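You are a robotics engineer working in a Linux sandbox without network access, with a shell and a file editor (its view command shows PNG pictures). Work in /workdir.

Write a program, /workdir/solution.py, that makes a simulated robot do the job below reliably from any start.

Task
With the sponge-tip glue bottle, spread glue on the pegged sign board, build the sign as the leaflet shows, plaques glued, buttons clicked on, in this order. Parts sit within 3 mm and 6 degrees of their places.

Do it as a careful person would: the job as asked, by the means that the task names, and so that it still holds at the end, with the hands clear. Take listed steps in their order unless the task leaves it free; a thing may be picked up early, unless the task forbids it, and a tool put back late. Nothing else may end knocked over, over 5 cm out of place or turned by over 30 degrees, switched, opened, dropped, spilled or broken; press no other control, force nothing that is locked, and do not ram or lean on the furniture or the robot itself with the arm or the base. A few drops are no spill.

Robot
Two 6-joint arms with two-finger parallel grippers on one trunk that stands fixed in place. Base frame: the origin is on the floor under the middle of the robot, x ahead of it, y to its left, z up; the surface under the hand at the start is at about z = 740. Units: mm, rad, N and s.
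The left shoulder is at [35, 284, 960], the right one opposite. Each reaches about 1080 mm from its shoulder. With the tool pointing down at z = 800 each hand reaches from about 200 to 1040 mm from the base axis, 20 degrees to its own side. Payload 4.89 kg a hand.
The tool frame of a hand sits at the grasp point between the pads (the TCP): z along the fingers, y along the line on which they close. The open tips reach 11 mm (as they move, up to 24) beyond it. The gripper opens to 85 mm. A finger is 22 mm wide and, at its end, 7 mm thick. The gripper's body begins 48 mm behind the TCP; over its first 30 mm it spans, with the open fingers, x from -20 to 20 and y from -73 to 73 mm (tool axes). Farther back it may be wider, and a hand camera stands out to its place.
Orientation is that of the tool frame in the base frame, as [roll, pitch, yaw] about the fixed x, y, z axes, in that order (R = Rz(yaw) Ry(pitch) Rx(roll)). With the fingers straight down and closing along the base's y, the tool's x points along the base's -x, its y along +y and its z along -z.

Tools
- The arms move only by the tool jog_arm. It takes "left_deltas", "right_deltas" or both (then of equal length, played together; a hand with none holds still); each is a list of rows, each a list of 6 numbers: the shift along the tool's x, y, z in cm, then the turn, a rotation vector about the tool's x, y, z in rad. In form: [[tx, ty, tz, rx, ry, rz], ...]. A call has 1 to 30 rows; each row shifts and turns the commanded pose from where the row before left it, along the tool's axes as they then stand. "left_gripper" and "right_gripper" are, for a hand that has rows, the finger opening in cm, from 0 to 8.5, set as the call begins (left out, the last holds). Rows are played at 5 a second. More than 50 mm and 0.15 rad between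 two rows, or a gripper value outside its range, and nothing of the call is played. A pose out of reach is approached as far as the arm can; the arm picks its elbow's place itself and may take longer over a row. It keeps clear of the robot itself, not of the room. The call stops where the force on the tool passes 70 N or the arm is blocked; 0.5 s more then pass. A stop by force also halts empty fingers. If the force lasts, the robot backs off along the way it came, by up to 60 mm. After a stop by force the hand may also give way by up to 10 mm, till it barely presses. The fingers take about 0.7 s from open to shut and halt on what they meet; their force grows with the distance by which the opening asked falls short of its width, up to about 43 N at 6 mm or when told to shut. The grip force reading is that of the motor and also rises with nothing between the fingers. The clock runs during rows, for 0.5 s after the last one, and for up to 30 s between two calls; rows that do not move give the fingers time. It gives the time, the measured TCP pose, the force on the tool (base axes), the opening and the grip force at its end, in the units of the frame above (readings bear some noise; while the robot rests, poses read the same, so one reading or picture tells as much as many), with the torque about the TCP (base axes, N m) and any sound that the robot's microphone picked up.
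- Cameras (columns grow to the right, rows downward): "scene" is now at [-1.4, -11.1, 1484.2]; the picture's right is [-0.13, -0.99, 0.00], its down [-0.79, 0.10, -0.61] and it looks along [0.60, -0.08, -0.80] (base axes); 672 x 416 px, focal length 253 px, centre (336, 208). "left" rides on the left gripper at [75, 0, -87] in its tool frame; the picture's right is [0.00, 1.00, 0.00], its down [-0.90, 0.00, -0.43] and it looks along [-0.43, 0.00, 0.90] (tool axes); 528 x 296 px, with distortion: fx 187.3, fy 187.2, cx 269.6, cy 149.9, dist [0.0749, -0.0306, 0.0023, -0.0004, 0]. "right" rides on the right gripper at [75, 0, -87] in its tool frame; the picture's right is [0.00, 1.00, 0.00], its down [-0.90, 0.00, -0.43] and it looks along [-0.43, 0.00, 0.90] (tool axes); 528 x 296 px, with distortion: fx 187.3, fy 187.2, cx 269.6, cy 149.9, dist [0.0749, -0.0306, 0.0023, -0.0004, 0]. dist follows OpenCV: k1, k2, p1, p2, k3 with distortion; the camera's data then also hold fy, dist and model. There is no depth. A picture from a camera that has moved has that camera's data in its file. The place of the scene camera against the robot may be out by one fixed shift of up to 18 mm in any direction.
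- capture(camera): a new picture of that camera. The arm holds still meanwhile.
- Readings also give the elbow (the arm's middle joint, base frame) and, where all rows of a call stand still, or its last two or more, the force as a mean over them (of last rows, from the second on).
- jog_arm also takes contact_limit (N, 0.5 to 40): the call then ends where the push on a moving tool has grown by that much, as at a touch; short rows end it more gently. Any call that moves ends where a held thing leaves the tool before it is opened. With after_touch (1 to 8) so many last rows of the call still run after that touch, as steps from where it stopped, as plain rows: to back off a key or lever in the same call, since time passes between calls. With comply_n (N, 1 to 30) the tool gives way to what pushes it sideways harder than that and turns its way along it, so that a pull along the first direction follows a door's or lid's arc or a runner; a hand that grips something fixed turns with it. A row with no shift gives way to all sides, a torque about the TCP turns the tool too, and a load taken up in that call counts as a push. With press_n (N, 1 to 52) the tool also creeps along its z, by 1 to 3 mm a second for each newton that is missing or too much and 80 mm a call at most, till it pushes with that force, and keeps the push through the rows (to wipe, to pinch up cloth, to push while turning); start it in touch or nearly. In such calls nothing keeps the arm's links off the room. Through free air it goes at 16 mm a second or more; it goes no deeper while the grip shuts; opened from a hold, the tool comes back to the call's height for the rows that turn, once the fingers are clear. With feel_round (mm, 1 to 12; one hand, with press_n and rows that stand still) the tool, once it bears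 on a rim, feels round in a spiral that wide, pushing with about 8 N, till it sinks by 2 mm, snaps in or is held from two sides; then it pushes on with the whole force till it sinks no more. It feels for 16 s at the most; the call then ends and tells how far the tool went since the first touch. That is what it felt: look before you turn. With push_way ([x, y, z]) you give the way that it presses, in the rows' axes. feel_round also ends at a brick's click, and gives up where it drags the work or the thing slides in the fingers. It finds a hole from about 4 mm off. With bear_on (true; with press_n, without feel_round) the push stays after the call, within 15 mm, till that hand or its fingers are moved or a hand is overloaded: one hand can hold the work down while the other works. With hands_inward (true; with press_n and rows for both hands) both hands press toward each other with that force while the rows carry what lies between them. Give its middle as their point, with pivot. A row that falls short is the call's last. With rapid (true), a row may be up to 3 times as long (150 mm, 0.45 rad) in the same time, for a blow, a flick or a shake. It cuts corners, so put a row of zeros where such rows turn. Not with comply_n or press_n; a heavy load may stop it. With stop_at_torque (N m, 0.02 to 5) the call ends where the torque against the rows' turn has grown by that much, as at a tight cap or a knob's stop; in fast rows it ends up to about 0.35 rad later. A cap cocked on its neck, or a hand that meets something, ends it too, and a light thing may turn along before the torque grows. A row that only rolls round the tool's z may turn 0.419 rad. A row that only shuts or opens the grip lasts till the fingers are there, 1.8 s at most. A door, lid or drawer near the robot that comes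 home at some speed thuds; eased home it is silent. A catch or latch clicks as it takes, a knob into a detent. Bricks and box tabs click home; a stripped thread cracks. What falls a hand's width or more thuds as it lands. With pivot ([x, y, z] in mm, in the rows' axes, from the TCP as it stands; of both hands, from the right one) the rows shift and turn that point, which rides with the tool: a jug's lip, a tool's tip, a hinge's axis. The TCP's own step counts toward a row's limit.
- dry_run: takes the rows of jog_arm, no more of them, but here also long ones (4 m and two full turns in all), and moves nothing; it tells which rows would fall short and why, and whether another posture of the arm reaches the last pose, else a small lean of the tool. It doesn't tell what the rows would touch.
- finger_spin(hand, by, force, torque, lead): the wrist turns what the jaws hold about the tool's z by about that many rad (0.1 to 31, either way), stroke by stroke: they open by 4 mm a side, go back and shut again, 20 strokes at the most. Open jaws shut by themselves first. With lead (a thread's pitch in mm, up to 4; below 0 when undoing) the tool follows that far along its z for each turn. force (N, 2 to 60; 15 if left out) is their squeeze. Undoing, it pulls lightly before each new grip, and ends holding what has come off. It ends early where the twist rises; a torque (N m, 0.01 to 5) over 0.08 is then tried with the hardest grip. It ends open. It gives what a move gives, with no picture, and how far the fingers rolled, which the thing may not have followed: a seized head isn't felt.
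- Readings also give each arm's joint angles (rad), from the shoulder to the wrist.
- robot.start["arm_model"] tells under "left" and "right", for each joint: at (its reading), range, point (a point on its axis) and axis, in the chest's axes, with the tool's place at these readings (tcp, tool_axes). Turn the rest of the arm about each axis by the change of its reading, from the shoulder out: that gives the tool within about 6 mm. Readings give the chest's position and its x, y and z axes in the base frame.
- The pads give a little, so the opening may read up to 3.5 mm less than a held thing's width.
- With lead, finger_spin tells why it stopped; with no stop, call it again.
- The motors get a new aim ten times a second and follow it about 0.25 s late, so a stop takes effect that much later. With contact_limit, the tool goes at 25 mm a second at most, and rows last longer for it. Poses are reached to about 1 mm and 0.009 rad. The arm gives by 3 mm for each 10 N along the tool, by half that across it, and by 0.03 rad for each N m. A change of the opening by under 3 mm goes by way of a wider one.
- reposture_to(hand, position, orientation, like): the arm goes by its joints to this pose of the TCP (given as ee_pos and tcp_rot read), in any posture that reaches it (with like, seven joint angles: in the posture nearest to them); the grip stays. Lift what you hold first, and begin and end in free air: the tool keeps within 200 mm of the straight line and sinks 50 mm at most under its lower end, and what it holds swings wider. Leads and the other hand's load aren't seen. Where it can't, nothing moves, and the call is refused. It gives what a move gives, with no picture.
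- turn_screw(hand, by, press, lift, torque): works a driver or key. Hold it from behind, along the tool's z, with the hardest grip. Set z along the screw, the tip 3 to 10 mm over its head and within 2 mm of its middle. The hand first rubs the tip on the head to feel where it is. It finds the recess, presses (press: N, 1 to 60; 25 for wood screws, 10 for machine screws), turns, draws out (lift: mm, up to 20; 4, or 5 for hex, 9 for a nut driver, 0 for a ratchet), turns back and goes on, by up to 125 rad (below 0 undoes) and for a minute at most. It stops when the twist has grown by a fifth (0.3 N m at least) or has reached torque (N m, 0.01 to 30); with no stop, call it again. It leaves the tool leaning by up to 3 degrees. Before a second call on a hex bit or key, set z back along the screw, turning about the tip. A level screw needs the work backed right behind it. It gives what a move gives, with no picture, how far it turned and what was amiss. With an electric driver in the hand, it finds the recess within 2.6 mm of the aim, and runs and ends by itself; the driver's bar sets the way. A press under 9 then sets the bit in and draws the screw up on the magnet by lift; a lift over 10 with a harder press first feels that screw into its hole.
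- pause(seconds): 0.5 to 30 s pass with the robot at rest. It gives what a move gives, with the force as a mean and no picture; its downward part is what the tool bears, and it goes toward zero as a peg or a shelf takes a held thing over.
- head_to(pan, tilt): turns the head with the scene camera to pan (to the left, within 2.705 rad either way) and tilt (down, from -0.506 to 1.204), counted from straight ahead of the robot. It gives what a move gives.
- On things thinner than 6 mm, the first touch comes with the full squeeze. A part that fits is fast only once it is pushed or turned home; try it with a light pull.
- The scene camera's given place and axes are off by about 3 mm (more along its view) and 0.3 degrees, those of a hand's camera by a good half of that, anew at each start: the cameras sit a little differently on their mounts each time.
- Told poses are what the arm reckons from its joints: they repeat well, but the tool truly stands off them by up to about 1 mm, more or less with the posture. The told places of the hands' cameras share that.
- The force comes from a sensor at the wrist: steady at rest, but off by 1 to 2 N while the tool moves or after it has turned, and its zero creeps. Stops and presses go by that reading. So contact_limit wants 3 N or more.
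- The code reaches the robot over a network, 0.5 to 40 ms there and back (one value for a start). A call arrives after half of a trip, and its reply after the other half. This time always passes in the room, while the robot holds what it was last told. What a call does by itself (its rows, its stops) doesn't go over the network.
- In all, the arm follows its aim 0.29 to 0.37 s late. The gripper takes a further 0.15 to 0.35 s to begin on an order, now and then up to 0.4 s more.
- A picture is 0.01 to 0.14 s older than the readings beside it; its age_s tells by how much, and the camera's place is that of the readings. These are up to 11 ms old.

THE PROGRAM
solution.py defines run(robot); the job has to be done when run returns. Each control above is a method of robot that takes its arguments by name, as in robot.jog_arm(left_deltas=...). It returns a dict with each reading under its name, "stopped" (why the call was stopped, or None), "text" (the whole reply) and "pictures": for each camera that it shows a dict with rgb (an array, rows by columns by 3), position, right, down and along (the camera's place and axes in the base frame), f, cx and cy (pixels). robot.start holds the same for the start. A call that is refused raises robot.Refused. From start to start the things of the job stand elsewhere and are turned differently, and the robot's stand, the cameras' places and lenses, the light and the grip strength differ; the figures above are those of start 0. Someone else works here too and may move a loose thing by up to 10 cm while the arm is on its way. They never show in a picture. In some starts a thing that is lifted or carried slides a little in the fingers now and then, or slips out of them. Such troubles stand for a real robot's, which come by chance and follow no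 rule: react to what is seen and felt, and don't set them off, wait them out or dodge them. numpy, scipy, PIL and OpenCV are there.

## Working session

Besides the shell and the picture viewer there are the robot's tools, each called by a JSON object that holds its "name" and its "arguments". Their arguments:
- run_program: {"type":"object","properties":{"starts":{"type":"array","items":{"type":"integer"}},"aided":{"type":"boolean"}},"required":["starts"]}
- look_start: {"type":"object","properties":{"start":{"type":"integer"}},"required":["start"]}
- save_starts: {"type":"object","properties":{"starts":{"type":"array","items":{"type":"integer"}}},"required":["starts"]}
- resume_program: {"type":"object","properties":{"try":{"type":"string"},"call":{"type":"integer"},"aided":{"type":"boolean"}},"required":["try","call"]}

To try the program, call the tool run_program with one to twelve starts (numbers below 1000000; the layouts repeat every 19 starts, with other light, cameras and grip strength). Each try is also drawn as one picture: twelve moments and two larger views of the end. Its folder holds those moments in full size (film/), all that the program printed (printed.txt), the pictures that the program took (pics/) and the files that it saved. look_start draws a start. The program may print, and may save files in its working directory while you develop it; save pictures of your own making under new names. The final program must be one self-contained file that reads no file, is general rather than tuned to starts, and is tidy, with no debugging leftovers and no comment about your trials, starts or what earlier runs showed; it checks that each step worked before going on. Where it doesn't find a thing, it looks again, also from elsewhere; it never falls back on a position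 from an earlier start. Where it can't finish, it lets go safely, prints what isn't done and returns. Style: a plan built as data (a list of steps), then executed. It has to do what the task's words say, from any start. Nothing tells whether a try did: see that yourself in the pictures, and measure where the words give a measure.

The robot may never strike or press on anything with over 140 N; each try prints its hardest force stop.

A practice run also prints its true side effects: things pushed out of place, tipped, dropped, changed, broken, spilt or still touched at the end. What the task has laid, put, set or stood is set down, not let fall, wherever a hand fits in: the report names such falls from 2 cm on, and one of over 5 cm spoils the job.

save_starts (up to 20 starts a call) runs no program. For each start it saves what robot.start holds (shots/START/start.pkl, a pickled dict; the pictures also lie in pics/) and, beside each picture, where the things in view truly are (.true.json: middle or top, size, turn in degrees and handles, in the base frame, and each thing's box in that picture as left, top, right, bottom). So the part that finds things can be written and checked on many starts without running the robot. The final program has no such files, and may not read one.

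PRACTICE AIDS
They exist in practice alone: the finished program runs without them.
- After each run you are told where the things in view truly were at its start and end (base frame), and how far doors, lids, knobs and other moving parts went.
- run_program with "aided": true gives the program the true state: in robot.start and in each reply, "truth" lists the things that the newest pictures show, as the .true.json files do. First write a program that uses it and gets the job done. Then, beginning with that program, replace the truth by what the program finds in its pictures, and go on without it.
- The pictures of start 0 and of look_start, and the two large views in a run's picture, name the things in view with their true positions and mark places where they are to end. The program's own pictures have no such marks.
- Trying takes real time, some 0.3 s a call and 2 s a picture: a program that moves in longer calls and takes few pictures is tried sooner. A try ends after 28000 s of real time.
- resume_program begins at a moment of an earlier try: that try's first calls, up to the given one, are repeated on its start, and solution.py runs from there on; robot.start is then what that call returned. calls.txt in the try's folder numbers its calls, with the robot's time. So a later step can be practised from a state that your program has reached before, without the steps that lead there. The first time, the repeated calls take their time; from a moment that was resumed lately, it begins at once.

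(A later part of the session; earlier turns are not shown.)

```bash
cd /workdir && cat src/80_hands.py
```

```text
# ---------------------------------------------------------------------------------------------
# Picking things up and setting them down
# ---------------------------------------------------------------------------------------------

@dataclass
class Grasp:
    merit: float
    arm: Arm
    thing: Thing
    hold: np.ndarray    # the tool's pose in the thing's frame
    width: float


class Handling(Workplace):

    def __init__(self, robot):
        super().__init__(robot)
        self.last_grasp = None      # (arm, tool pose)
        self.failed_grasps = []

    def around(self, pose, without=None):
        """The obstacles near a pose, the mats included."""
        points = np.vstack([self.obstacles(without), self.mats])
        return points[norm(points[:, :2] - pose[:2, 3], axis=1) < 220]

    def merit(self, arm, tool, width, points):
        """How good a pose is for closing or opening the fingers: by room round them and by reach."""
        ease = min(arm.ease(tool), arm.ease(shift(z=60) @ tool))
        lowest = min(apply(tool @ pose, CORNERS * half)[:, 2].min() for pose, half in gripper_boxes(width))
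        if ease < 3 or lowest < TABLE_Z - 1 or arm.links(tool)[0][:, 2].min() < TABLE_Z + 105:
            return -np.inf
        room = min(clearance(tool, width, points) - 1, clearance(tool, width + 6, points))
        if room < -3:
            return -np.inf
        failures = sum(hand is arm and norm(offset(pose, tool) / (12, 12, 12, 0.4, 0.4, 0.4)) < 1
                       for hand, pose in self.failed_grasps if gap(pose, tool) < 12)
        return (min(room, 2.5) + min(room, 10) / 10 + min(ease, 60) / 40 - 1.5 * failures
                - abs(arm.roll(tool)) / 10 - norm(place_of(tool) - arm.base) / 1000
                - 2 * abs(tool[2, 1]) - 0.5 * abs(tool[2, 0]))

    def best_turn(self, arm, kind, pose, hold, width, points):
        """The best of the holds that are alike for a kind of thing at a pose, with its merit."""
        return max(((self.merit(arm, pose @ spin @ hold, width, points), spin)
                    for spin in kind.turns()), key=lambda option: option[0])

    def best_grasp(self, things, arms, holds):
        """The best grasp, if any; holds(arm, thing) lists (hold, width, merit for what follows)."""
        grasps = []
        for arm, thing in itertools.product(arms, things):
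            points = self.around(thing.pose, thing)
            for hold, width, later in holds(arm, thing):
                if later > -np.inf:
                    merit, spin = self.best_turn(arm, thing.kind, thing.pose, hold, width, points)
                    grasps.append(Grasp(merit + later, arm, thing, spin @ hold, width))
        return max((grasp for grasp in grasps if grasp.merit > -np.inf),
                   key=lambda grasp: grasp.merit, default=None)

    def all_of(self, kind):
        things = [thing for thing in self.loose if thing.kind is kind]
        if not things:
            raise Setback(f"no {kind.name} is in sight")
        return things

    def laid_flat(self, kind, pose):
        """The nearest pose in which a thing stands on the table, a mat or the board."""
        on_mat = (norm(self.mats[:, :2] - pose[:2, 3], axis=1) < 3).any()
        levels = self.board[2, 3] - np.array([0, BOARD_HEIGHT - on_mat * MAT_THICKNESS])
        z = min(levels + kind.half[2], key=lambda level: abs(level - pose[2, 3]))
        return shift(*pose[:2, 3], z) @ turn(z=yaw_of(pose))

    def refit(self, thing, views):
        """Updates a thing's pose from close views; tells whether the last one shows it there."""
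        if not views:
            return False
        kind, behind = thing.kind, self.tall_things(thing) + [(self.sign, self.board)]
        found = identify(views, kind, thing.pose, behind, lean=0.1)
        flat = self.laid_flat(kind, found.pose)
        if tilt_of(found.pose) < max(0.07, 1.8 / kind.half.max()) and abs(flat[2, 3] - found.pose[2, 3]) < 4:
            flat = identify(views, kind, flat, behind, lean=1e-4, lift=0.02, alone=True)
            found = flat if flat.belief > found.belief - 0.1 else found
        if not shows(views[-1], kind, found.pose, behind):
            return False
        thing.pose = found.pose
        return True

    def find_again(self, arm, thing):
        """Seeks a thing round the place from which it has gone."""
        x, y = thing.pose[:2, 3]
        views = self.look_from(arm, [camera_over(x + dx, y + dy, TABLE_Z + 270)
                                     for dx, dy in ((-30, 40), (80, -40))])
        chart = Chart(views, (x - 250, y - 250), (x + 250, y + 250))
        found = discover(chart, thing.kind, 1, self.things(thing), GROUNDS) if views else []
        if not found or found[0].score < 0.4:
            raise Setback(f"the {thing.kind.name} has gone")
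        thing.pose = found[0].pose

    def inspect(self, arm, thing, tool):
        """Looks at a thing from both sides above a tool pose; returns the views that have it in sight."""
        along = apply(inv(tool), thing.cloud())[:, 0]
        camera = along.mean() + (105 if thing.kind is BOTTLE else max(20, np.ptp(along) / 2 - 25))
        views = self.look_from(arm, [shift(z=95) @ tool @ shift(camera - CAMERA_IN_TOOL[0], aside)
                                     for aside in (55, -55)])
        return [view for view in views if showing([view], thing.kind, thing.pose, least=0.45)]

    def take(self, things, holds):
        """Picks up one of the things in a hold that suits what follows; returns the arm.

        If none lies so that it can be, one is first carried or slid to a better place.
        """
        def any_holds(arm, thing):
            return [(hold, width, max(later, -5)) for hold, width, later in holds(arm, thing)]

        for _ in range(6):
            grasp = self.best_grasp(things, self.arms, holds)
            makeshift = None if grasp else self.best_grasp(things, self.arms, any_holds)
            if grasp and self.pick_up(grasp, holds):
                return grasp.arm
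            if makeshift and self.pick_up(makeshift, any_holds):
                things = [self.put_aside(makeshift.arm, holds)]
            if not grasp and not makeshift:
                self.slide_out(things)
        raise Setback(f"the {things[0].kind.name} can't be picked up")

    def pick_up(self, grasp, holds):
        """Goes for a grasp, looking on the way; tells whether the thing was there to be taken."""
        arm, thing = grasp.arm, grasp.thing
        self.last_grasp = arm, thing.pose @ grasp.hold
        views = self.inspect(arm, thing, thing.pose @ grasp.hold)
        if views and not self.refit(thing, views):
            self.find_again(arm, thing)
            return False
        grasp = self.best_grasp([thing], [arm], holds)
        if grasp is None:
            return False
        tool, points = thing.pose @ grasp.hold, self.around(thing.pose, thing)
        opening = grasp.width + np.clip(clearance(tool, grasp.width, points), 5, 14)
        self.last_grasp = arm, tool
        self.hover(arm, thing, tool, opening)
        if not self.refit(thing, views + [arm.look()]):
            self.find_again(arm, thing)
            return False
        aim = min((thing.pose @ spin @ grasp.hold for spin in thing.kind.turns()),
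                  key=lambda pose: norm(offset(tool, pose)[3:]))
        if gap(aim, tool) > 6 or norm(offset(tool, aim)[3:]) > 0.3:
            return False
        self.close_on(arm, thing, aim, grasp.width)
        return True

    def hover(self, arm, thing, tool, opening):
        """Goes to just above a thing, straight over a tool pose."""
        self.travel(arm, self.raised(arm, tool, opening), opening)
        spare = arm.pose[2, 3] - tip_reach(0) - thing.cloud()[:, 2].max() - 18
        if spare > 10 and arm.touch_down(spare, 6, step=5):
            raise Setback(f"the hand met something above the {thing.kind.name}")

    def close_on(self, arm, thing, tool, width):
        arm.settle(at_height(tool, arm.pose[2, 3] - 4), [(0, 0, 20)], 0.7)
        if arm.touch_down(arm.pose[2, 3] - tool[2, 3], 6, step=4):
            tips = apply(arm.pose, tip_reach(width) * UP)
            if arm.pose[2, 3] > tool[2, 3] + 2.5 and tips[2] > thing.pose[2, 3] - 1:
                raise Setback(f"the fingers met something beside the {thing.kind.name}")
        arm.grip(0)
        if not width - 4.5 < arm.opening < width + 2.5:
            arm.grip(width + 12)
            raise Setback(f"the fingers missed the {thing.kind.name}")
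        # The pads have centred the thing between them, and left it as it lay otherwise.
        held = inv(tool) @ thing.pose
        held[[0, 2], 3] = place_of(inv(arm.pose) @ thing.pose)[[0, 2]]
        arm.held, arm.taken_from = Thing(thing.kind, held), thing.pose
        self.loose.remove(thing)
        arm.rise(10)

    def look_at_load(self, arm):
        """Finds how the load sits in the fingers. Returns the view, with the load masked."""
        view, kind, pose = arm.look(), arm.held.kind, arm.pose @ arm.held.pose
        spread = (1.5, 1.5, 0.25, 0.003, 0.003, 0.05 if kind.folds else 0.003)
        found = fit([view], kind.shape, pose, spread, (3, 2, 1.5, 1.2))
        slid = identify([view], kind, pose, lean=0.15, alone=True)
        found = slid if slid.score > found.score + 0.08 else found
        if found.score < 0.35:
            raise Setback(f"the {kind.name} has shifted in the fingers")
        arm.held.pose = inv(arm.pose) @ found.pose
        view.cover(apply(found.pose, kind.cloud))
        return view

    def room_and_ground(self, points):
        """Maps of the distance to the nearest of the points, and of the height of table and mats."""
        free = np.uint8(relief(points, 0) == 0)
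        ground = cv2.morphologyEx(relief(self.mats), cv2.MORPH_CLOSE, np.ones((3, 3)))
        return 4 * cv2.distanceTransform(free, cv2.DIST_L2, 5), ground

    def free_places(self, kind, lies, near, room_wanted=40):
        """Poses in which a thing would rest in one of the ways; level, roomy and near ones first."""
        room, ground = self.room_and_ground(self.obstacles())
        edges = cv2.morphologyEx(ground, cv2.MORPH_GRADIENT, np.ones((5, 5)))
        steps = np.array(list(itertools.product(range(-600, 601, 15), repeat=2)))
        spots = near[:2, 3] + steps
        spots = spots[(np.abs(spots - self.middle - (30, 0)) < (180, 480)).all(1) | ~steps.any(1)]
        places = []
        for lie in lies:
            cloud = apply(lie, kind.cloud)
            points = spots[:, None] + cloud[::3, :2]
            overhang = np.maximum(self.middle[0] - 190 - points[..., 0].min(1), 0)
            least_room = room[cells(points)].min(1)
            costs = (norm(spots - near[:2, 3], axis=1) + 50 * edges[cells(points)].max(1)
                     + 10 * overhang - 15 * np.minimum(least_room, room_wanted))
            heights = ground[cells(points)].max(1) - cloud[:, 2].min()
            places += [(costs[i], shift(*spots[i], heights[i]) @ lie) for i in np.flatnonzero(least_room > 6)]
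        return [pose for _, pose in sorted(places, key=lambda place: place[0])]

    def slide_out(self, things):
        """Slides a thing that no hand can pinch toward open space, with the shut fingers."""
        options = [(*option, thing) for thing in things for option in self.slides(thing)]
        merit, arm, tool, move, on_top, thing = max(options, key=lambda option: option[0])
        if merit == -np.inf or (thing.kind is BOTTLE and is_right_side_up(thing.pose)):
            raise Setback(f"no hand can get at the {thing.kind.name}")
        before, views = thing.pose, self.inspect(arm, thing, tool)
        self.hover(arm, thing, tool, 30)
        if self.refit(thing, views + [arm.look()]):
            if gap(before, thing.pose) > 3:
                return
            self.failed_grasps.append((arm, tool))
            arm.grip(0)
            if on_top and arm.touch_down(arm.pose[2, 3] - tool[2, 3] + 8, 4, step=3):
                arm.press(4.5, [arm.pose] * 2 + arm.line(arm.pose, move @ arm.pose, 3))
            if not on_top and not arm.touch_down(arm.pose[2, 3] - tool[2, 3], 4, step=3):
                arm.go(move @ arm.pose, 3, contact_limit=3.5)
            thing.pose = shift(*offset(tool, arm.pose)[:2]) @ thing.pose
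            arm.rise(35)
        self.find_again(arm, thing)

    def slides(self, thing):
        """Ways to push a thing from behind, or else to draw it by its top."""
        cloud, points = thing.cloud(), self.around(thing.pose, thing)
        for worth, heading, length, ground in self.ways_out(thing)[:6]:
            course = at_height(shift(*place_of(thing.pose)), 0) @ turn(z=heading)
            local = apply(inv(course), cloud)
            rear = local[np.abs(local[:, 1]) < 12, 0].min() - 14
            starts = {True: shift(z=np.percentile(cloud[:, 2], 85)), False: shift(rear, 0, ground + 2)}
            for arm, on_top, yaw, pitch in itertools.product(
                    self.arms, starts, np.arange(8) * PI / 4, (0, 0.35, -0.35, 0.7)):
                move = shift(*(length + 5 * (not on_top)) * course[:3, 0])
                tool = (course @ starts[on_top] @ turn(z=yaw) @ turn(y=pitch)
                        @ shift(-11 * np.sign(pitch), 0, tip_reach(0)) @ FINGERS_DOWN)
                merit = min(self.merit(arm, tool, 0, points if on_top else np.vstack([points, cloud])),
                            self.merit(arm, move @ tool, 0, points))
                yield merit + worth / 10 - 2.5 * on_top, arm, tool, move, on_top

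    def ways_out(self, thing):
        """Headings and lengths that take a thing to more room and easier reach, the best first."""
        cloud, easy, points = thing.cloud(), self.easy_place(thing.pose), self.obstacles(thing)
        base = np.percentile(cloud[:, 2], 10)
        room, ground = self.room_and_ground(points[points[:, 2] > base + 3])
        ways = []
        for heading, length in itertools.product(np.arange(24) * PI / 12, (15, 35, 65)):
            step = length * turn(z=heading)[:3, 0]
            path = cloud + np.linspace(0.3, 1, 8)[:, None, None] * step
            rooms, height = room[cells(path)].min(1), ground[cells(path)].max()
            worth = (min(rooms[-1], 25) - 8 * (rooms < 2).sum() - 40 * (height > base + 4)
                     + (gap(thing.pose, easy) - gap(shift(*step) @ thing.pose, easy)) / 3)
            ways.append((worth, heading, length, max(height, cloud[:, 2].min())))
        return sorted(ways, reverse=True)

    def set_down(self, arm, tool, leeway=6.0):
        """Lowers the load at a tool pose till it rests, lets go and returns it."""
        self.travel(arm, shift(z=leeway + 6) @ tool)
        arm.touch_down(2 * leeway + 8, 3.5, step=2)
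        return self.let_go(arm, 5)

    def let_go(self, arm, wider):
        self.loose.append(Thing(arm.held.kind, arm.pose @ arm.held.pose))
        arm.held = None
        arm.grip(arm.opening + wider)
        arm.rise(35)
        return self.loose[-1]

    def put_aside(self, arm, holds=None):
        """Sets the load down at a free place, upright if it can, and where the holds can get at it."""
        kind, pose, hold = arm.held.kind, arm.taken_from, inv(arm.held.pose)
        for least, lie in itertools.product((1.5, -5), (turn(z=yaw_of(pose)), moved_to(pose, np.zeros(3)))):
            lies = [turn(z=yaw) @ lie for yaw in np.arange(8) * PI / 4]
            for place in self.free_places(kind, lies, self.easy_place(pose) if holds else pose)[:700:7]:
                merit, spin = self.best_turn(arm, kind, place, hold, arm.opening, self.around(place))
                if merit > least and (not holds or self.best_grasp([Thing(kind, place)], self.arms, holds)):
                    return self.set_down(arm, place @ spin @ hold)
        raise Setback(f"there is no room for the {kind.name}")

    def easy_place(self, pose):
        """A place in easy reach of the hands, on that pose's side of the board."""
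        x, y = self.middle
        return shift(max(x, 450), y + 230 * np.sign(pose[1, 3] - y))

    def tool_for(self, arm, pose):
        """The best tool pose that has the load at a pose, or at one just like it."""
        hold = inv(arm.held.pose)
        merit, spin = self.best_turn(arm, arm.held.kind, pose, hold, arm.opening, self.around(pose))
        if merit == -np.inf:
            raise Setback(f"the hand can't take the {arm.held.kind.name} there as it holds it")
        return pose @ spin @ hold
```

```bash
cd /workdir && cat src/90_job.py
```

```text
# ---------------------------------------------------------------------------------------------
# The job
# ---------------------------------------------------------------------------------------------

STROKE_ASIDE, STROKE_END = 21.0, 47.0   # the glue runs on both sides of a row of pegs
STROKE_LEANS = 0.04, 0.07, -0.05        # of the bottle, for a first pass and for further ones
STALE_AFTER = 215.0                     # seconds, after which no plaque is fetched for that glue
PITCHES = 0.25, -0.25, 0.5, -0.5, 0.78, -0.78   # leans of the hand, for parts that are hard to reach
HOVER = 14.0                            # from a part to the pegs' tips, for the last look


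class Job(Handling):

    def __init__(self, robot):
        super().__init__(robot)
        self.glued_at = dict.fromkeys(ROWS, -np.inf)    # for each row that has no plaque yet
        self.bottle_home = None     # where the bottle stood, if it did
        self.tampings = 0   # how often the part in work has been pushed down its pegs

    def get_bearings(self):
        self.leaflet = None
        self.find_board_and_leaflet()
        self.look_round(calibrating=True)

    def follow_board(self, view):
        """The board is loose, so each close view of it is used to keep track of it."""
        found = self.fit_sign([view], self.board)
        if found.score < 0.4:
            raise Setback("the board has moved")
        self.move_board(found.pose)

    def clear_board(self, wanted):
        """Takes off the board what has come to lie on it, but for the kind that is wanted next."""
        for thing in [thing for thing in self.loose if self.is_over_board(thing)]:
            if thing.kind is BOTTLE and wanted is not BOTTLE:
                self.put_bottle_back()
            elif thing.kind is not wanted and thing.kind.grips:
                self.put_aside(self.take([thing], self.part_holds(thing, shift(z=60))))

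    # Glue

    def bottle_holds(self, arm, bottle):
        for pitch in (0, 0.45, -0.45, 0.8, -0.8, 1.25, -1.25, 1.57, -1.57, 2.0, -2.0):
            hold = shift(z=11) @ turn(y=pitch) @ FINGERS_DOWN @ shift(z=-14)
            yield hold, 33, self.gluing_hold(arm, hold)[0] - 3 * abs(pitch)

    def gluing_hold(self, arm, hold):
        """Turns a hold so that the bottle can only swing along a stroke, not toward the pegs."""
        hold = turn(z=np.arctan2(hold[0, 1], hold[1, 1])) @ hold
        ends = [self.bottle_at(x, y) for x in (STROKE_END, -STROKE_END) for y in (115, -115)]
        points = self.around(self.board, *[thing for thing in self.loose if thing.kind is BOTTLE])
        return max(((min(self.merit(arm, end @ option, 33, points) for end in ends), option)
                    for option in (hold, turn(z=PI) @ hold)), key=lambda option: option[0])

    def bottle_at(self, x, y, lean=0.0):
        """The bottle's pose with its sponge at a place on the board."""
        return self.board @ shift(x, y) @ turn(y=lean) @ shift(z=BOTTLE.half[2])

    def glue_age(self, row):
        return max(arm.time for arm in self.arms) - self.glued_at[row]

    def spread_glue(self):
        """Spreads glue wherever a plaque is still to go and the glue isn't fresh."""
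        self.clear_board(BOTTLE)
        arm = self.take(self.all_of(BOTTLE), self.bottle_holds)
        if tilt_of(arm.taken_from) < 0.2:
            self.bottle_home = arm.taken_from
        for row in [row for row in self.glued_at if self.glue_age(row) > 90]:
            for y in (row + STROKE_ASIDE, row - STROKE_ASIDE):
                if not any(self.stroke(arm, y, lean) > 0.8 for lean in STROKE_LEANS):
                    raise Setback("the sponge leaves too little glue")
            self.glued_at[row] = arm.time

    def put_bottle_back(self):
        for _ in range(5):
            arm = next((arm for arm in self.arms if arm.held), None)
            if arm:
                self.stand_bottle(arm)
            bottle = self.all_of(BOTTLE)[0]
            if tilt_of(bottle.pose) > 0.35 or self.is_over_board(bottle):
                self.take([bottle], self.bottle_holds)
            elif arm is None or self.refit(bottle, self.inspect(arm, bottle, shift(z=-35) @ arm.pose)):
                return
            else:
                self.find_again(arm, bottle)
        raise Setback("the bottle doesn't stay standing")

    def stroke(self, arm, y, lean):
        """Draws the sponge along the board, away from the camera; returns the share that got glue."""
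        hold = self.gluing_hold(arm, inv(arm.held.pose))[1]
        way = np.sign(hold[0, 0])
        start = self.bottle_at(way * STROKE_END, y, -way * lean)
        self.travel(arm, shift(z=32) @ start @ hold)
        self.follow_board(self.look_at_load(arm))
        seen = inv(arm.held.pose)
        hold = turn(z=np.arctan2(*seen[:2, 1]) - np.arctan2(*hold[:2, 1])) @ seen
        arm.settle(shift(z=22) @ start @ hold, [place_of(arm.held.pose)], 0.7)
        if not arm.touch_down(34, 3, step=3.5):
            raise Setback("the sponge didn't meet the board")
        arm.held.pose = inv(arm.pose) @ at_height(arm.pose @ arm.held.pose, start[2, 3])
        end = shift(*(-2 * way * STROKE_END * self.board[:3, 0])) @ arm.pose
        arm.press(6, [arm.pose] + arm.line(arm.pose, end, 5))
        arm.rise(32)
        view = arm.look()
        view.cover(apply(arm.pose, arm.held.cloud()))
        return self.glue_share(view, y)

    def glue_share(self, view, y):
        """How much of a stroke's line looks yellower than the bare board beside it."""
        lines = [[(x, y + aside, 0.5) for x in range(-40, 41, 4)] for aside in (-9, 9, -1.5, 1.5)]
        pixels = view.project(apply(self.board, lines))
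        colours = sample(view.image, pixels) + 0.04
        yellowness = np.log(colours[..., :2].mean(2) / colours[..., 2])
        in_view = sample(view.clear, pixels).min(0) > 0.99
        wet = yellowness[2:].max(0) > np.median(yellowness[:2]) + 0.03
        return (wet & in_view).sum() / max(in_view.sum(), 8)

    def stand_bottle(self, arm):
        """Puts the bottle back where it stood, or into its stand if it was found tipped over."""
        stands = [thing.pose for thing in self.loose if thing.kind is CUP]
        home = arm.taken_from if self.bottle_home is None else self.bottle_home
        place = self.free_places(BOTTLE, [np.eye(4)], home, room_wanted=8)[0]
        if stands and (tilt_of(home) > 0.2 or gap(place, home) > 46 or gap(stands[0], home) < 15):
            place = shift(z=BOTTLE.half[2] - CUP.half[2]) @ stands[0]
        place = place_of(place)
        self.travel(arm, shift(z=42) @ self.tool_for(arm, shift(*place)))
        self.look_at_load(arm)
        tool = shift(*place) @ turn(z=yaw_of(arm.pose @ arm.held.pose)) @ inv(arm.held.pose)
        arm.settle(shift(z=37) @ tool, [place_of(arm.held.pose)], 0.7)
        if not arm.touch_down(47, 4, step=3) or arm.pose[2, 3] > tool[2, 3] + 10:
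            raise Setback("the bottle didn't come to stand")
        self.let_go(arm, 25)

    # Parts

    def part_holds(self, part, place):
        """The ways to hold a part and its like, by how well they let it be put in a place."""
        kind, pose = part.kind, self.board @ place
        points = self.around(pose, part)
        options = {arm: [] for arm in self.arms}
        styles = [(depth, 0) for depth in kind.depths] + [(kind.depths[0], pitch) for pitch in PITCHES]
        for arm, (rank, (x, y, angle, width)), (depth, pitch), flip in itertools.product(
                self.arms, enumerate(kind.grips), styles, (0, PI) if kind.folds == 2 else (0,)):
            hold = (shift(x, y, kind.half[2] - depth) @ turn(z=angle + flip) @ turn(y=pitch)
                    @ shift(-14 * pitch, 0, (11 - 14 * abs(pitch)) * np.tan(abs(pitch)) + tip_reach(width))
                    @ FINGERS_DOWN)
            merit = self.best_turn(arm, kind, pose, hold, width, points)[0] if abs(pitch) < 0.6 else -np.inf
            unseen_end = kind is LONG_RAIL and hold[1, 0] * y <= 0
            options[arm].append((hold, width, merit - 0.4 * rank - 0.8 * unseen_end - 6 * abs(pitch)
                                 - 0.8 * (depth != kind.depths[0])))

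        def holds(arm, thing):
            if not is_right_side_up(thing.pose):
                return self.tipping_holds(thing)
            from_above = self.tipping_holds(thing) if tilt_of(thing.pose) > 0.3 else ()
            return options[arm] + [(hold, width, -np.inf) for hold, width, _ in from_above]
        return holds

    def fetch(self, kind, place):
        """Picks up a part right side up, turning one over first if need be; returns the arm."""
        for _ in range(6):
            parts = list(filter(self.is_over_board, self.all_of(kind))) or self.all_of(kind)
            arm = self.take(parts, self.part_holds(parts[0], place))
            if is_right_side_up(arm.taken_from):
                return arm
            (self.roll_over if kind in RAILS else self.tip_over)(arm)
        raise Setback(f"the {kind.name} doesn't come to stand")

    @staticmethod
    def tipping_holds(part):
        """Holds from above, off the part's middle, best with the camera where its top leans."""
        lie = turn(z=-np.arctan2(part.pose[1, 2], part.pose[0, 2])) @ moved_to(part.pose, np.zeros(3))
        cloud, aside = apply(lie, part.kind.cloud), 26 if part.kind in RAILS else 5
        for angle, merit in ((PI, -tilt_of(lie)), (PI / 2, -5), (-PI / 2, -5)):
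            width = np.ptp(apply(turn(z=-angle), cloud)[:, 1])
            for lift in (2.5, 5) if width < 70 else ():
                yield (inv(lie) @ turn(z=angle) @ shift(-aside, 0, cloud[:, 2].min() + lift + tip_reach(width))
                       @ FINGERS_DOWN, width, merit - lift / 3)

    def roll_over(self, giver):
        """Passes a rail that lay on its side to the other hand, which sets it down upright."""
        taker, rail = self.other(giver), giver.held
        options = []
        for x, yaws in itertools.product((450, 520, 590), itertools.product((0, PI), repeat=2)):
            give, take = (shift(x) @ turn(-arm.side * PI / 4) @ turn(z=yaw) @ FINGERS_DOWN
                          for arm, yaw in zip((giver, taker), yaws))
            middle = place_of(give @ rail.pose)
            take = moved_to(take, middle + (middle[0] - x, 0, 0)) @ shift(z=2 - tip_reach(16))
            lift = shift(z=max(self.raised(arm, tool, 40)[2, 3] - tool[2, 3]
                               for arm, tool in ((giver, give), (taker, take))))
            options.append((min(giver.ease(lift @ give), taker.ease(lift @ take)), lift @ give, lift @ take))
        _, give, take = max(options, key=lambda option: option[0])
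        self.travel(giver, give)
        take = giver.pose @ inv(give) @ take
        taker.follow(self.route(taker, take @ shift(z=-45), 36), opening=36, rapid=True)
        taker.go(take, 5, contact_limit=6)
        taker.grip(0)
        if abs(taker.opening - 16) < 2:
            pose = inv(taker.pose) @ giver.pose @ rail.pose
            taker.held, giver.held = Thing(rail.kind, pose @ turn(PI * (pose[2, 2] > 0))), None
            taker.taken_from = shift(self.middle[0], self.middle[1] + 250 * taker.side)
        empty = giver if taker.held else taker
        empty.grip(36)
        empty.go(empty.pose @ shift(z=-50))
        if not taker.held:
            raise Setback(f"the other hand missed the {rail.kind.name}")
        self.put_aside(taker)

    def tip_over(self, arm):
        """Sets the load down turned so far toward upright that it tips on to its next side."""
        lean = turn(y=min(tilt_of(arm.taken_from), 1.08)) @ FINGERS_DOWN
        lean = shift(*-place_of(lean @ arm.held.pose)[:2], -apply(lean, arm.held.cloud())[:, 2].min()) @ lean
        options = []
        kind = arm.held.kind
        for place in self.free_places(kind, [np.eye(4)], shift(*self.middle + (0, 270 * arm.side)))[:60:3]:
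            spot = place_of(place) - kind.half * UP
            points = self.around(shift(*spot))
            tools = [shift(*spot) @ turn(z=yaw) @ lean for yaw in np.arange(12) * PI / 6]
            heights = self.safe_heights(arm, tools, arm.opening, -20)
            options += [(self.merit(arm, tool, arm.opening, points), tool)
                        for tool, height in zip(tools, heights) if height < tool[2, 3]]
        merit, tool = max(options, key=lambda option: option[0], default=(-np.inf, None))
        if merit == -np.inf:
            raise Setback(f"there is no room to turn the {arm.held.kind.name} over")
        part = self.set_down(arm, tool)
        self.find_again(arm, part)

    def seat_for(self, kind, place, pose):
        """A place on the board, turned as a part at that pose is."""
        return min((place @ spin for spin in kind.turns()),
                   key=lambda seat: norm(offset(self.board @ seat, pose)[3:]))

    def threaded(self, kind, place):
        """The loose part, if any, that already is on the pegs of a place."""
        for part in self.all_of(kind):
            error = offset(self.board @ self.seat_for(kind, place, part.pose), part.pose)
            if norm(error[:2]) < 2.5 and norm(error[3:]) < (0.15 if kind.folds else 0.4):
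                return part
        return None

    def glue_on(self, kind, place, force):
        """Mounts a plaque, with new glue if the old has begun to dry."""
        row = place[1, 3]
        if self.glue_age(row) > STALE_AFTER and not self.threaded(kind, place):
            self.spread_glue()
            self.put_bottle_back()
        self.mount(kind, place, force)
        del self.glued_at[row]

    def mount(self, kind, place, force):
        """Puts a part on its pegs, unless it is on them, presses it home and checks how it sits."""
        self.clear_board(kind)
        part, home = self.threaded(kind, place), False
        if part is None or self.tampings >= 2:
            self.tampings = 0
            arm = self.fetch(kind, place)
            home = self.press_home(arm, kind, self.thread(arm, place), force)
            if kind is PLAQUE and not any(self.sticks(arm, force) for _ in range(2)):
                self.glued_at[place[1, 3]] = -np.inf
                arm.rise(25)
                raise Setback("the glue doesn't hold the plaque")
            part = self.let_go(arm, 6)
        if not home:
            arm = self.tamp(part, place, 1.5 * force)
        self.check_seat(arm, part, place)

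    def sticks(self, arm, force):
        """Tells by a light pull whether the board comes with the plaque; then presses it again."""
        start = arm.pose[2, 3]
        for _ in range(9):
            pull = -arm.go(shift(z=2) @ arm.pose)[f"{arm.hand}_ft_force"][2]
            if pull > 3.5 or arm.pose[2, 3] > start + 4:
                break
        stuck = pull > 2.8
        if not stuck:
            view = arm.look()
            lifted, at_rest = (confirm(view, BOARD, shift(z=by) @ self.board).score
                               for by in (arm.pose[2, 3] - start, 0))
            stuck = lifted > at_rest
        arm.press(force, [arm.pose] * 12)
        return stuck

    def thread(self, arm, place):
        """Lowers the load over its pegs. Returns the tool's height for when it is home."""
        kind = arm.held.kind
        seat = inv(self.board) @ self.tool_for(arm, self.board @ place) @ arm.held.pose
        tips = apply(inv(seat), [(x, y, height) for x, y, _, height in PEGS])
        tips = tips[(np.abs(tips[:, :2]) < kind.half[:2]).all(1)]
        depth = tips[:, 2].max() + kind.half[2]

        def tool_at(height):
            return shift(z=height) @ self.board @ seat @ inv(arm.held.pose)

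        def is_on():
            return arm.pose[2, 3] < tool_at(depth - 3)[2, 3] and gap(arm.pose, tool_at(0)) < 3

        def feel(radius, sink=0.0):
            """A wiggle about the nearest hole, which sweeps the farthest one across its peg."""
            nearest = apply(arm.pose, min(mouths, key=norm))
            return wiggle(arm.pose, nearest, radius, 0.02 * (len(mouths) > 1), sink)

        for _ in range(3):
            self.travel(arm, tool_at(depth + HOVER))
            self.follow_board(self.look_at_load(arm))
            mouths = apply(arm.held.pose, tips - depth * UP)
            arm.settle(tool_at(depth + 2.5), np.clip(mouths, -80, 80))
            arm.clicked = False
            arm.touch_down(7.5, 5, step=1.3)
            for radius in (0.9, 1.6):
                if not is_on():
                    arm.press(4, feel(radius))
            if is_on():
                if kind is LONG_RAIL:   # it gives in the fingers, so a perched end isn't felt
                    arm.follow(feel(0.5, sink=3))
                arm.touch_down(max(arm.pose[2, 3] - tool_at(-1)[2, 3], 1), 6)
                if arm.pose[2, 3] > tool_at(3.5)[2, 3]:
                    arm.press(7, feel(1.0))
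                return tool_at(0)[2, 3]
        raise Setback(f"the {kind.name} doesn't go on its pegs")

    @staticmethod
    def press_home(arm, kind, height, force):
        """Tells whether the part went all the way down, or clicked if it is a button."""
        arm.press(force, [arm.pose] * (18 if kind is PLAQUE else 6))
        return arm.clicked if kind is BUTTON else abs(arm.pose[2, 3] - height) < 2

    def tamp(self, part, place, force):
        """Pushes a part down its pegs with the fingertips, and returns the arm that did."""
        def on_top(arm, thing):
            for x, y, angle, width in part.kind.grips:
                for flip in (0, PI):
                    yield (shift(x, y, part.kind.half[2] + tip_reach(width - 16)) @ turn(z=angle + flip)
                           @ FINGERS_DOWN, width - 16, -np.hypot(x, y) / 20)
        part.pose = self.board @ self.seat_for(part.kind, place, part.pose)
        grasp = self.best_grasp([part], self.arms, on_top)
        if grasp is None:
            raise Setback(f"no hand can press the {part.kind.name}")
        arm, tool = grasp.arm, part.pose @ grasp.hold
        self.travel(arm, shift(z=38) @ tool, grasp.width)
        arm.settle(shift(z=30) @ tool, [(0, 0, 20)], 0.7)
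        self.tampings += 1
        if not arm.touch_down(34, 5, step=3):
            raise Setback(f"the {part.kind.name} isn't on its pegs")
        for radius in (0, 1.5, 2.5):
            if radius:
                arm.press(7, wiggle(arm.pose, place_of(arm.pose), radius))
            if self.press_home(arm, part.kind, tool[2, 3], force) or abs(arm.pose[2, 3] - tool[2, 3]) < 1.5:
                arm.rise(35)
                return arm
        raise Setback(f"the {part.kind.name} doesn't go home")

    def check_seat(self, arm, part, place):
        view, seat = arm.look(), self.seat_for(part.kind, place, part.pose)
        self.follow_board(view)
        if not shows(view, part.kind, self.board @ seat):
            raise Setback(f"the {part.kind.name} doesn't sit right")
        self.loose.remove(part)
        self.mounted.append(Thing(part.kind, seat))
        self.sign += part.kind.shape.placed(seat)
        self.tampings = 0

    # Setbacks

    def free_hands(self):
        """Sets down what is held, and lifts the hands clear."""
        self.failed_grasps += [self.last_grasp] if self.last_grasp else []
        for arm in self.arms:
            if arm.held:
                arm.read(arm.robot.pause(seconds=1.0))
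            if arm.held and arm.opening < 5:
                self.let_go(arm, 5)
            if arm.held:
                (self.stand_bottle if arm.held.kind is BOTTLE else self.put_aside)(arm)
            if arm.pose[2, 3] < TABLE_Z + 130:
                arm.rise(TABLE_Z + 140 - arm.pose[2, 3])

    def lower_loads(self):
        """Sets down, right where it is, a load that found no better place."""
        for arm in self.arms:
            if arm.held:
                arm.touch_down(arm.pose[2, 3] - TABLE_Z, 4)
                self.let_go(arm, 10)

    def withdraw(self):
        for arm in self.arms:
            self.park(arm)


@dataclass
class Step:
    text: str
    action: object
    arguments: tuple = ()


def make_plan():
    """The job in the leaflet's order."""
    def parts(kinds, places, force, action=Job.mount):
        return [Step(f"put on {kind.name} {i + 1} of {len(places)}", action,
                     (kind, shift(*place), force))
                for i, (kind, place) in enumerate(zip(itertools.cycle(kinds), places))]
    return [
        Step("find the board and the parts", Job.get_bearings),
        Step("spread the glue", Job.spread_glue),
        Step("put the bottle back", Job.put_bottle_back),
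        *parts([PLAQUE], [(0, y, 4) for y in ROWS], 15, Job.glue_on),
        *parts([SNOWFLAKE], [(0, y, 5) for y in (47, -47)], 8),
        *parts([RED_H, GREEN_H], [(-27, y, 14) for y in ROWS], 9),
        *parts([RED_O, GREEN_O], [(27, y, 14) for y in ROWS], 9),
        *parts([SHORT_RAIL], [(0, y, 10) for y in (147, -147)], 12),
        *parts([LONG_RAIL], [(x, 0, 10) for x in (-72, 72)], 12),
        *parts([BUTTON], [(x, y, 27) for x in (-72, 72) for y in (143, -143)], 20),
        Step("take the hands away", Job.withdraw),
    ]


def execute(job, step, attempts=6):
    """Does a step, with a new look round after each setback. Returns the last one, if it fails."""
    trouble = None
    for attempt in range(attempts):
        try:
            if attempt and step.action is not Job.get_bearings:
                job.free_hands()
                job.look_round()
            return step.action(job, *step.arguments)
        except (Setback, job.robot.Refused) as setback:
            trouble = setback
    return trouble


def run(robot):
    job, plan = Job(robot), make_plan()
    for done, step in enumerate(plan):
        trouble = execute(job, step)
        if trouble:
            for action in (Job.free_hands, Job.lower_loads, Job.withdraw):
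                execute(job, Step("leave things safe", action), attempts=1)
            print(f"Stopped: {trouble}. Not done: {'; '.join(step.text for step in plan[done:])}.")
            return
    print("The sign is built.")
```

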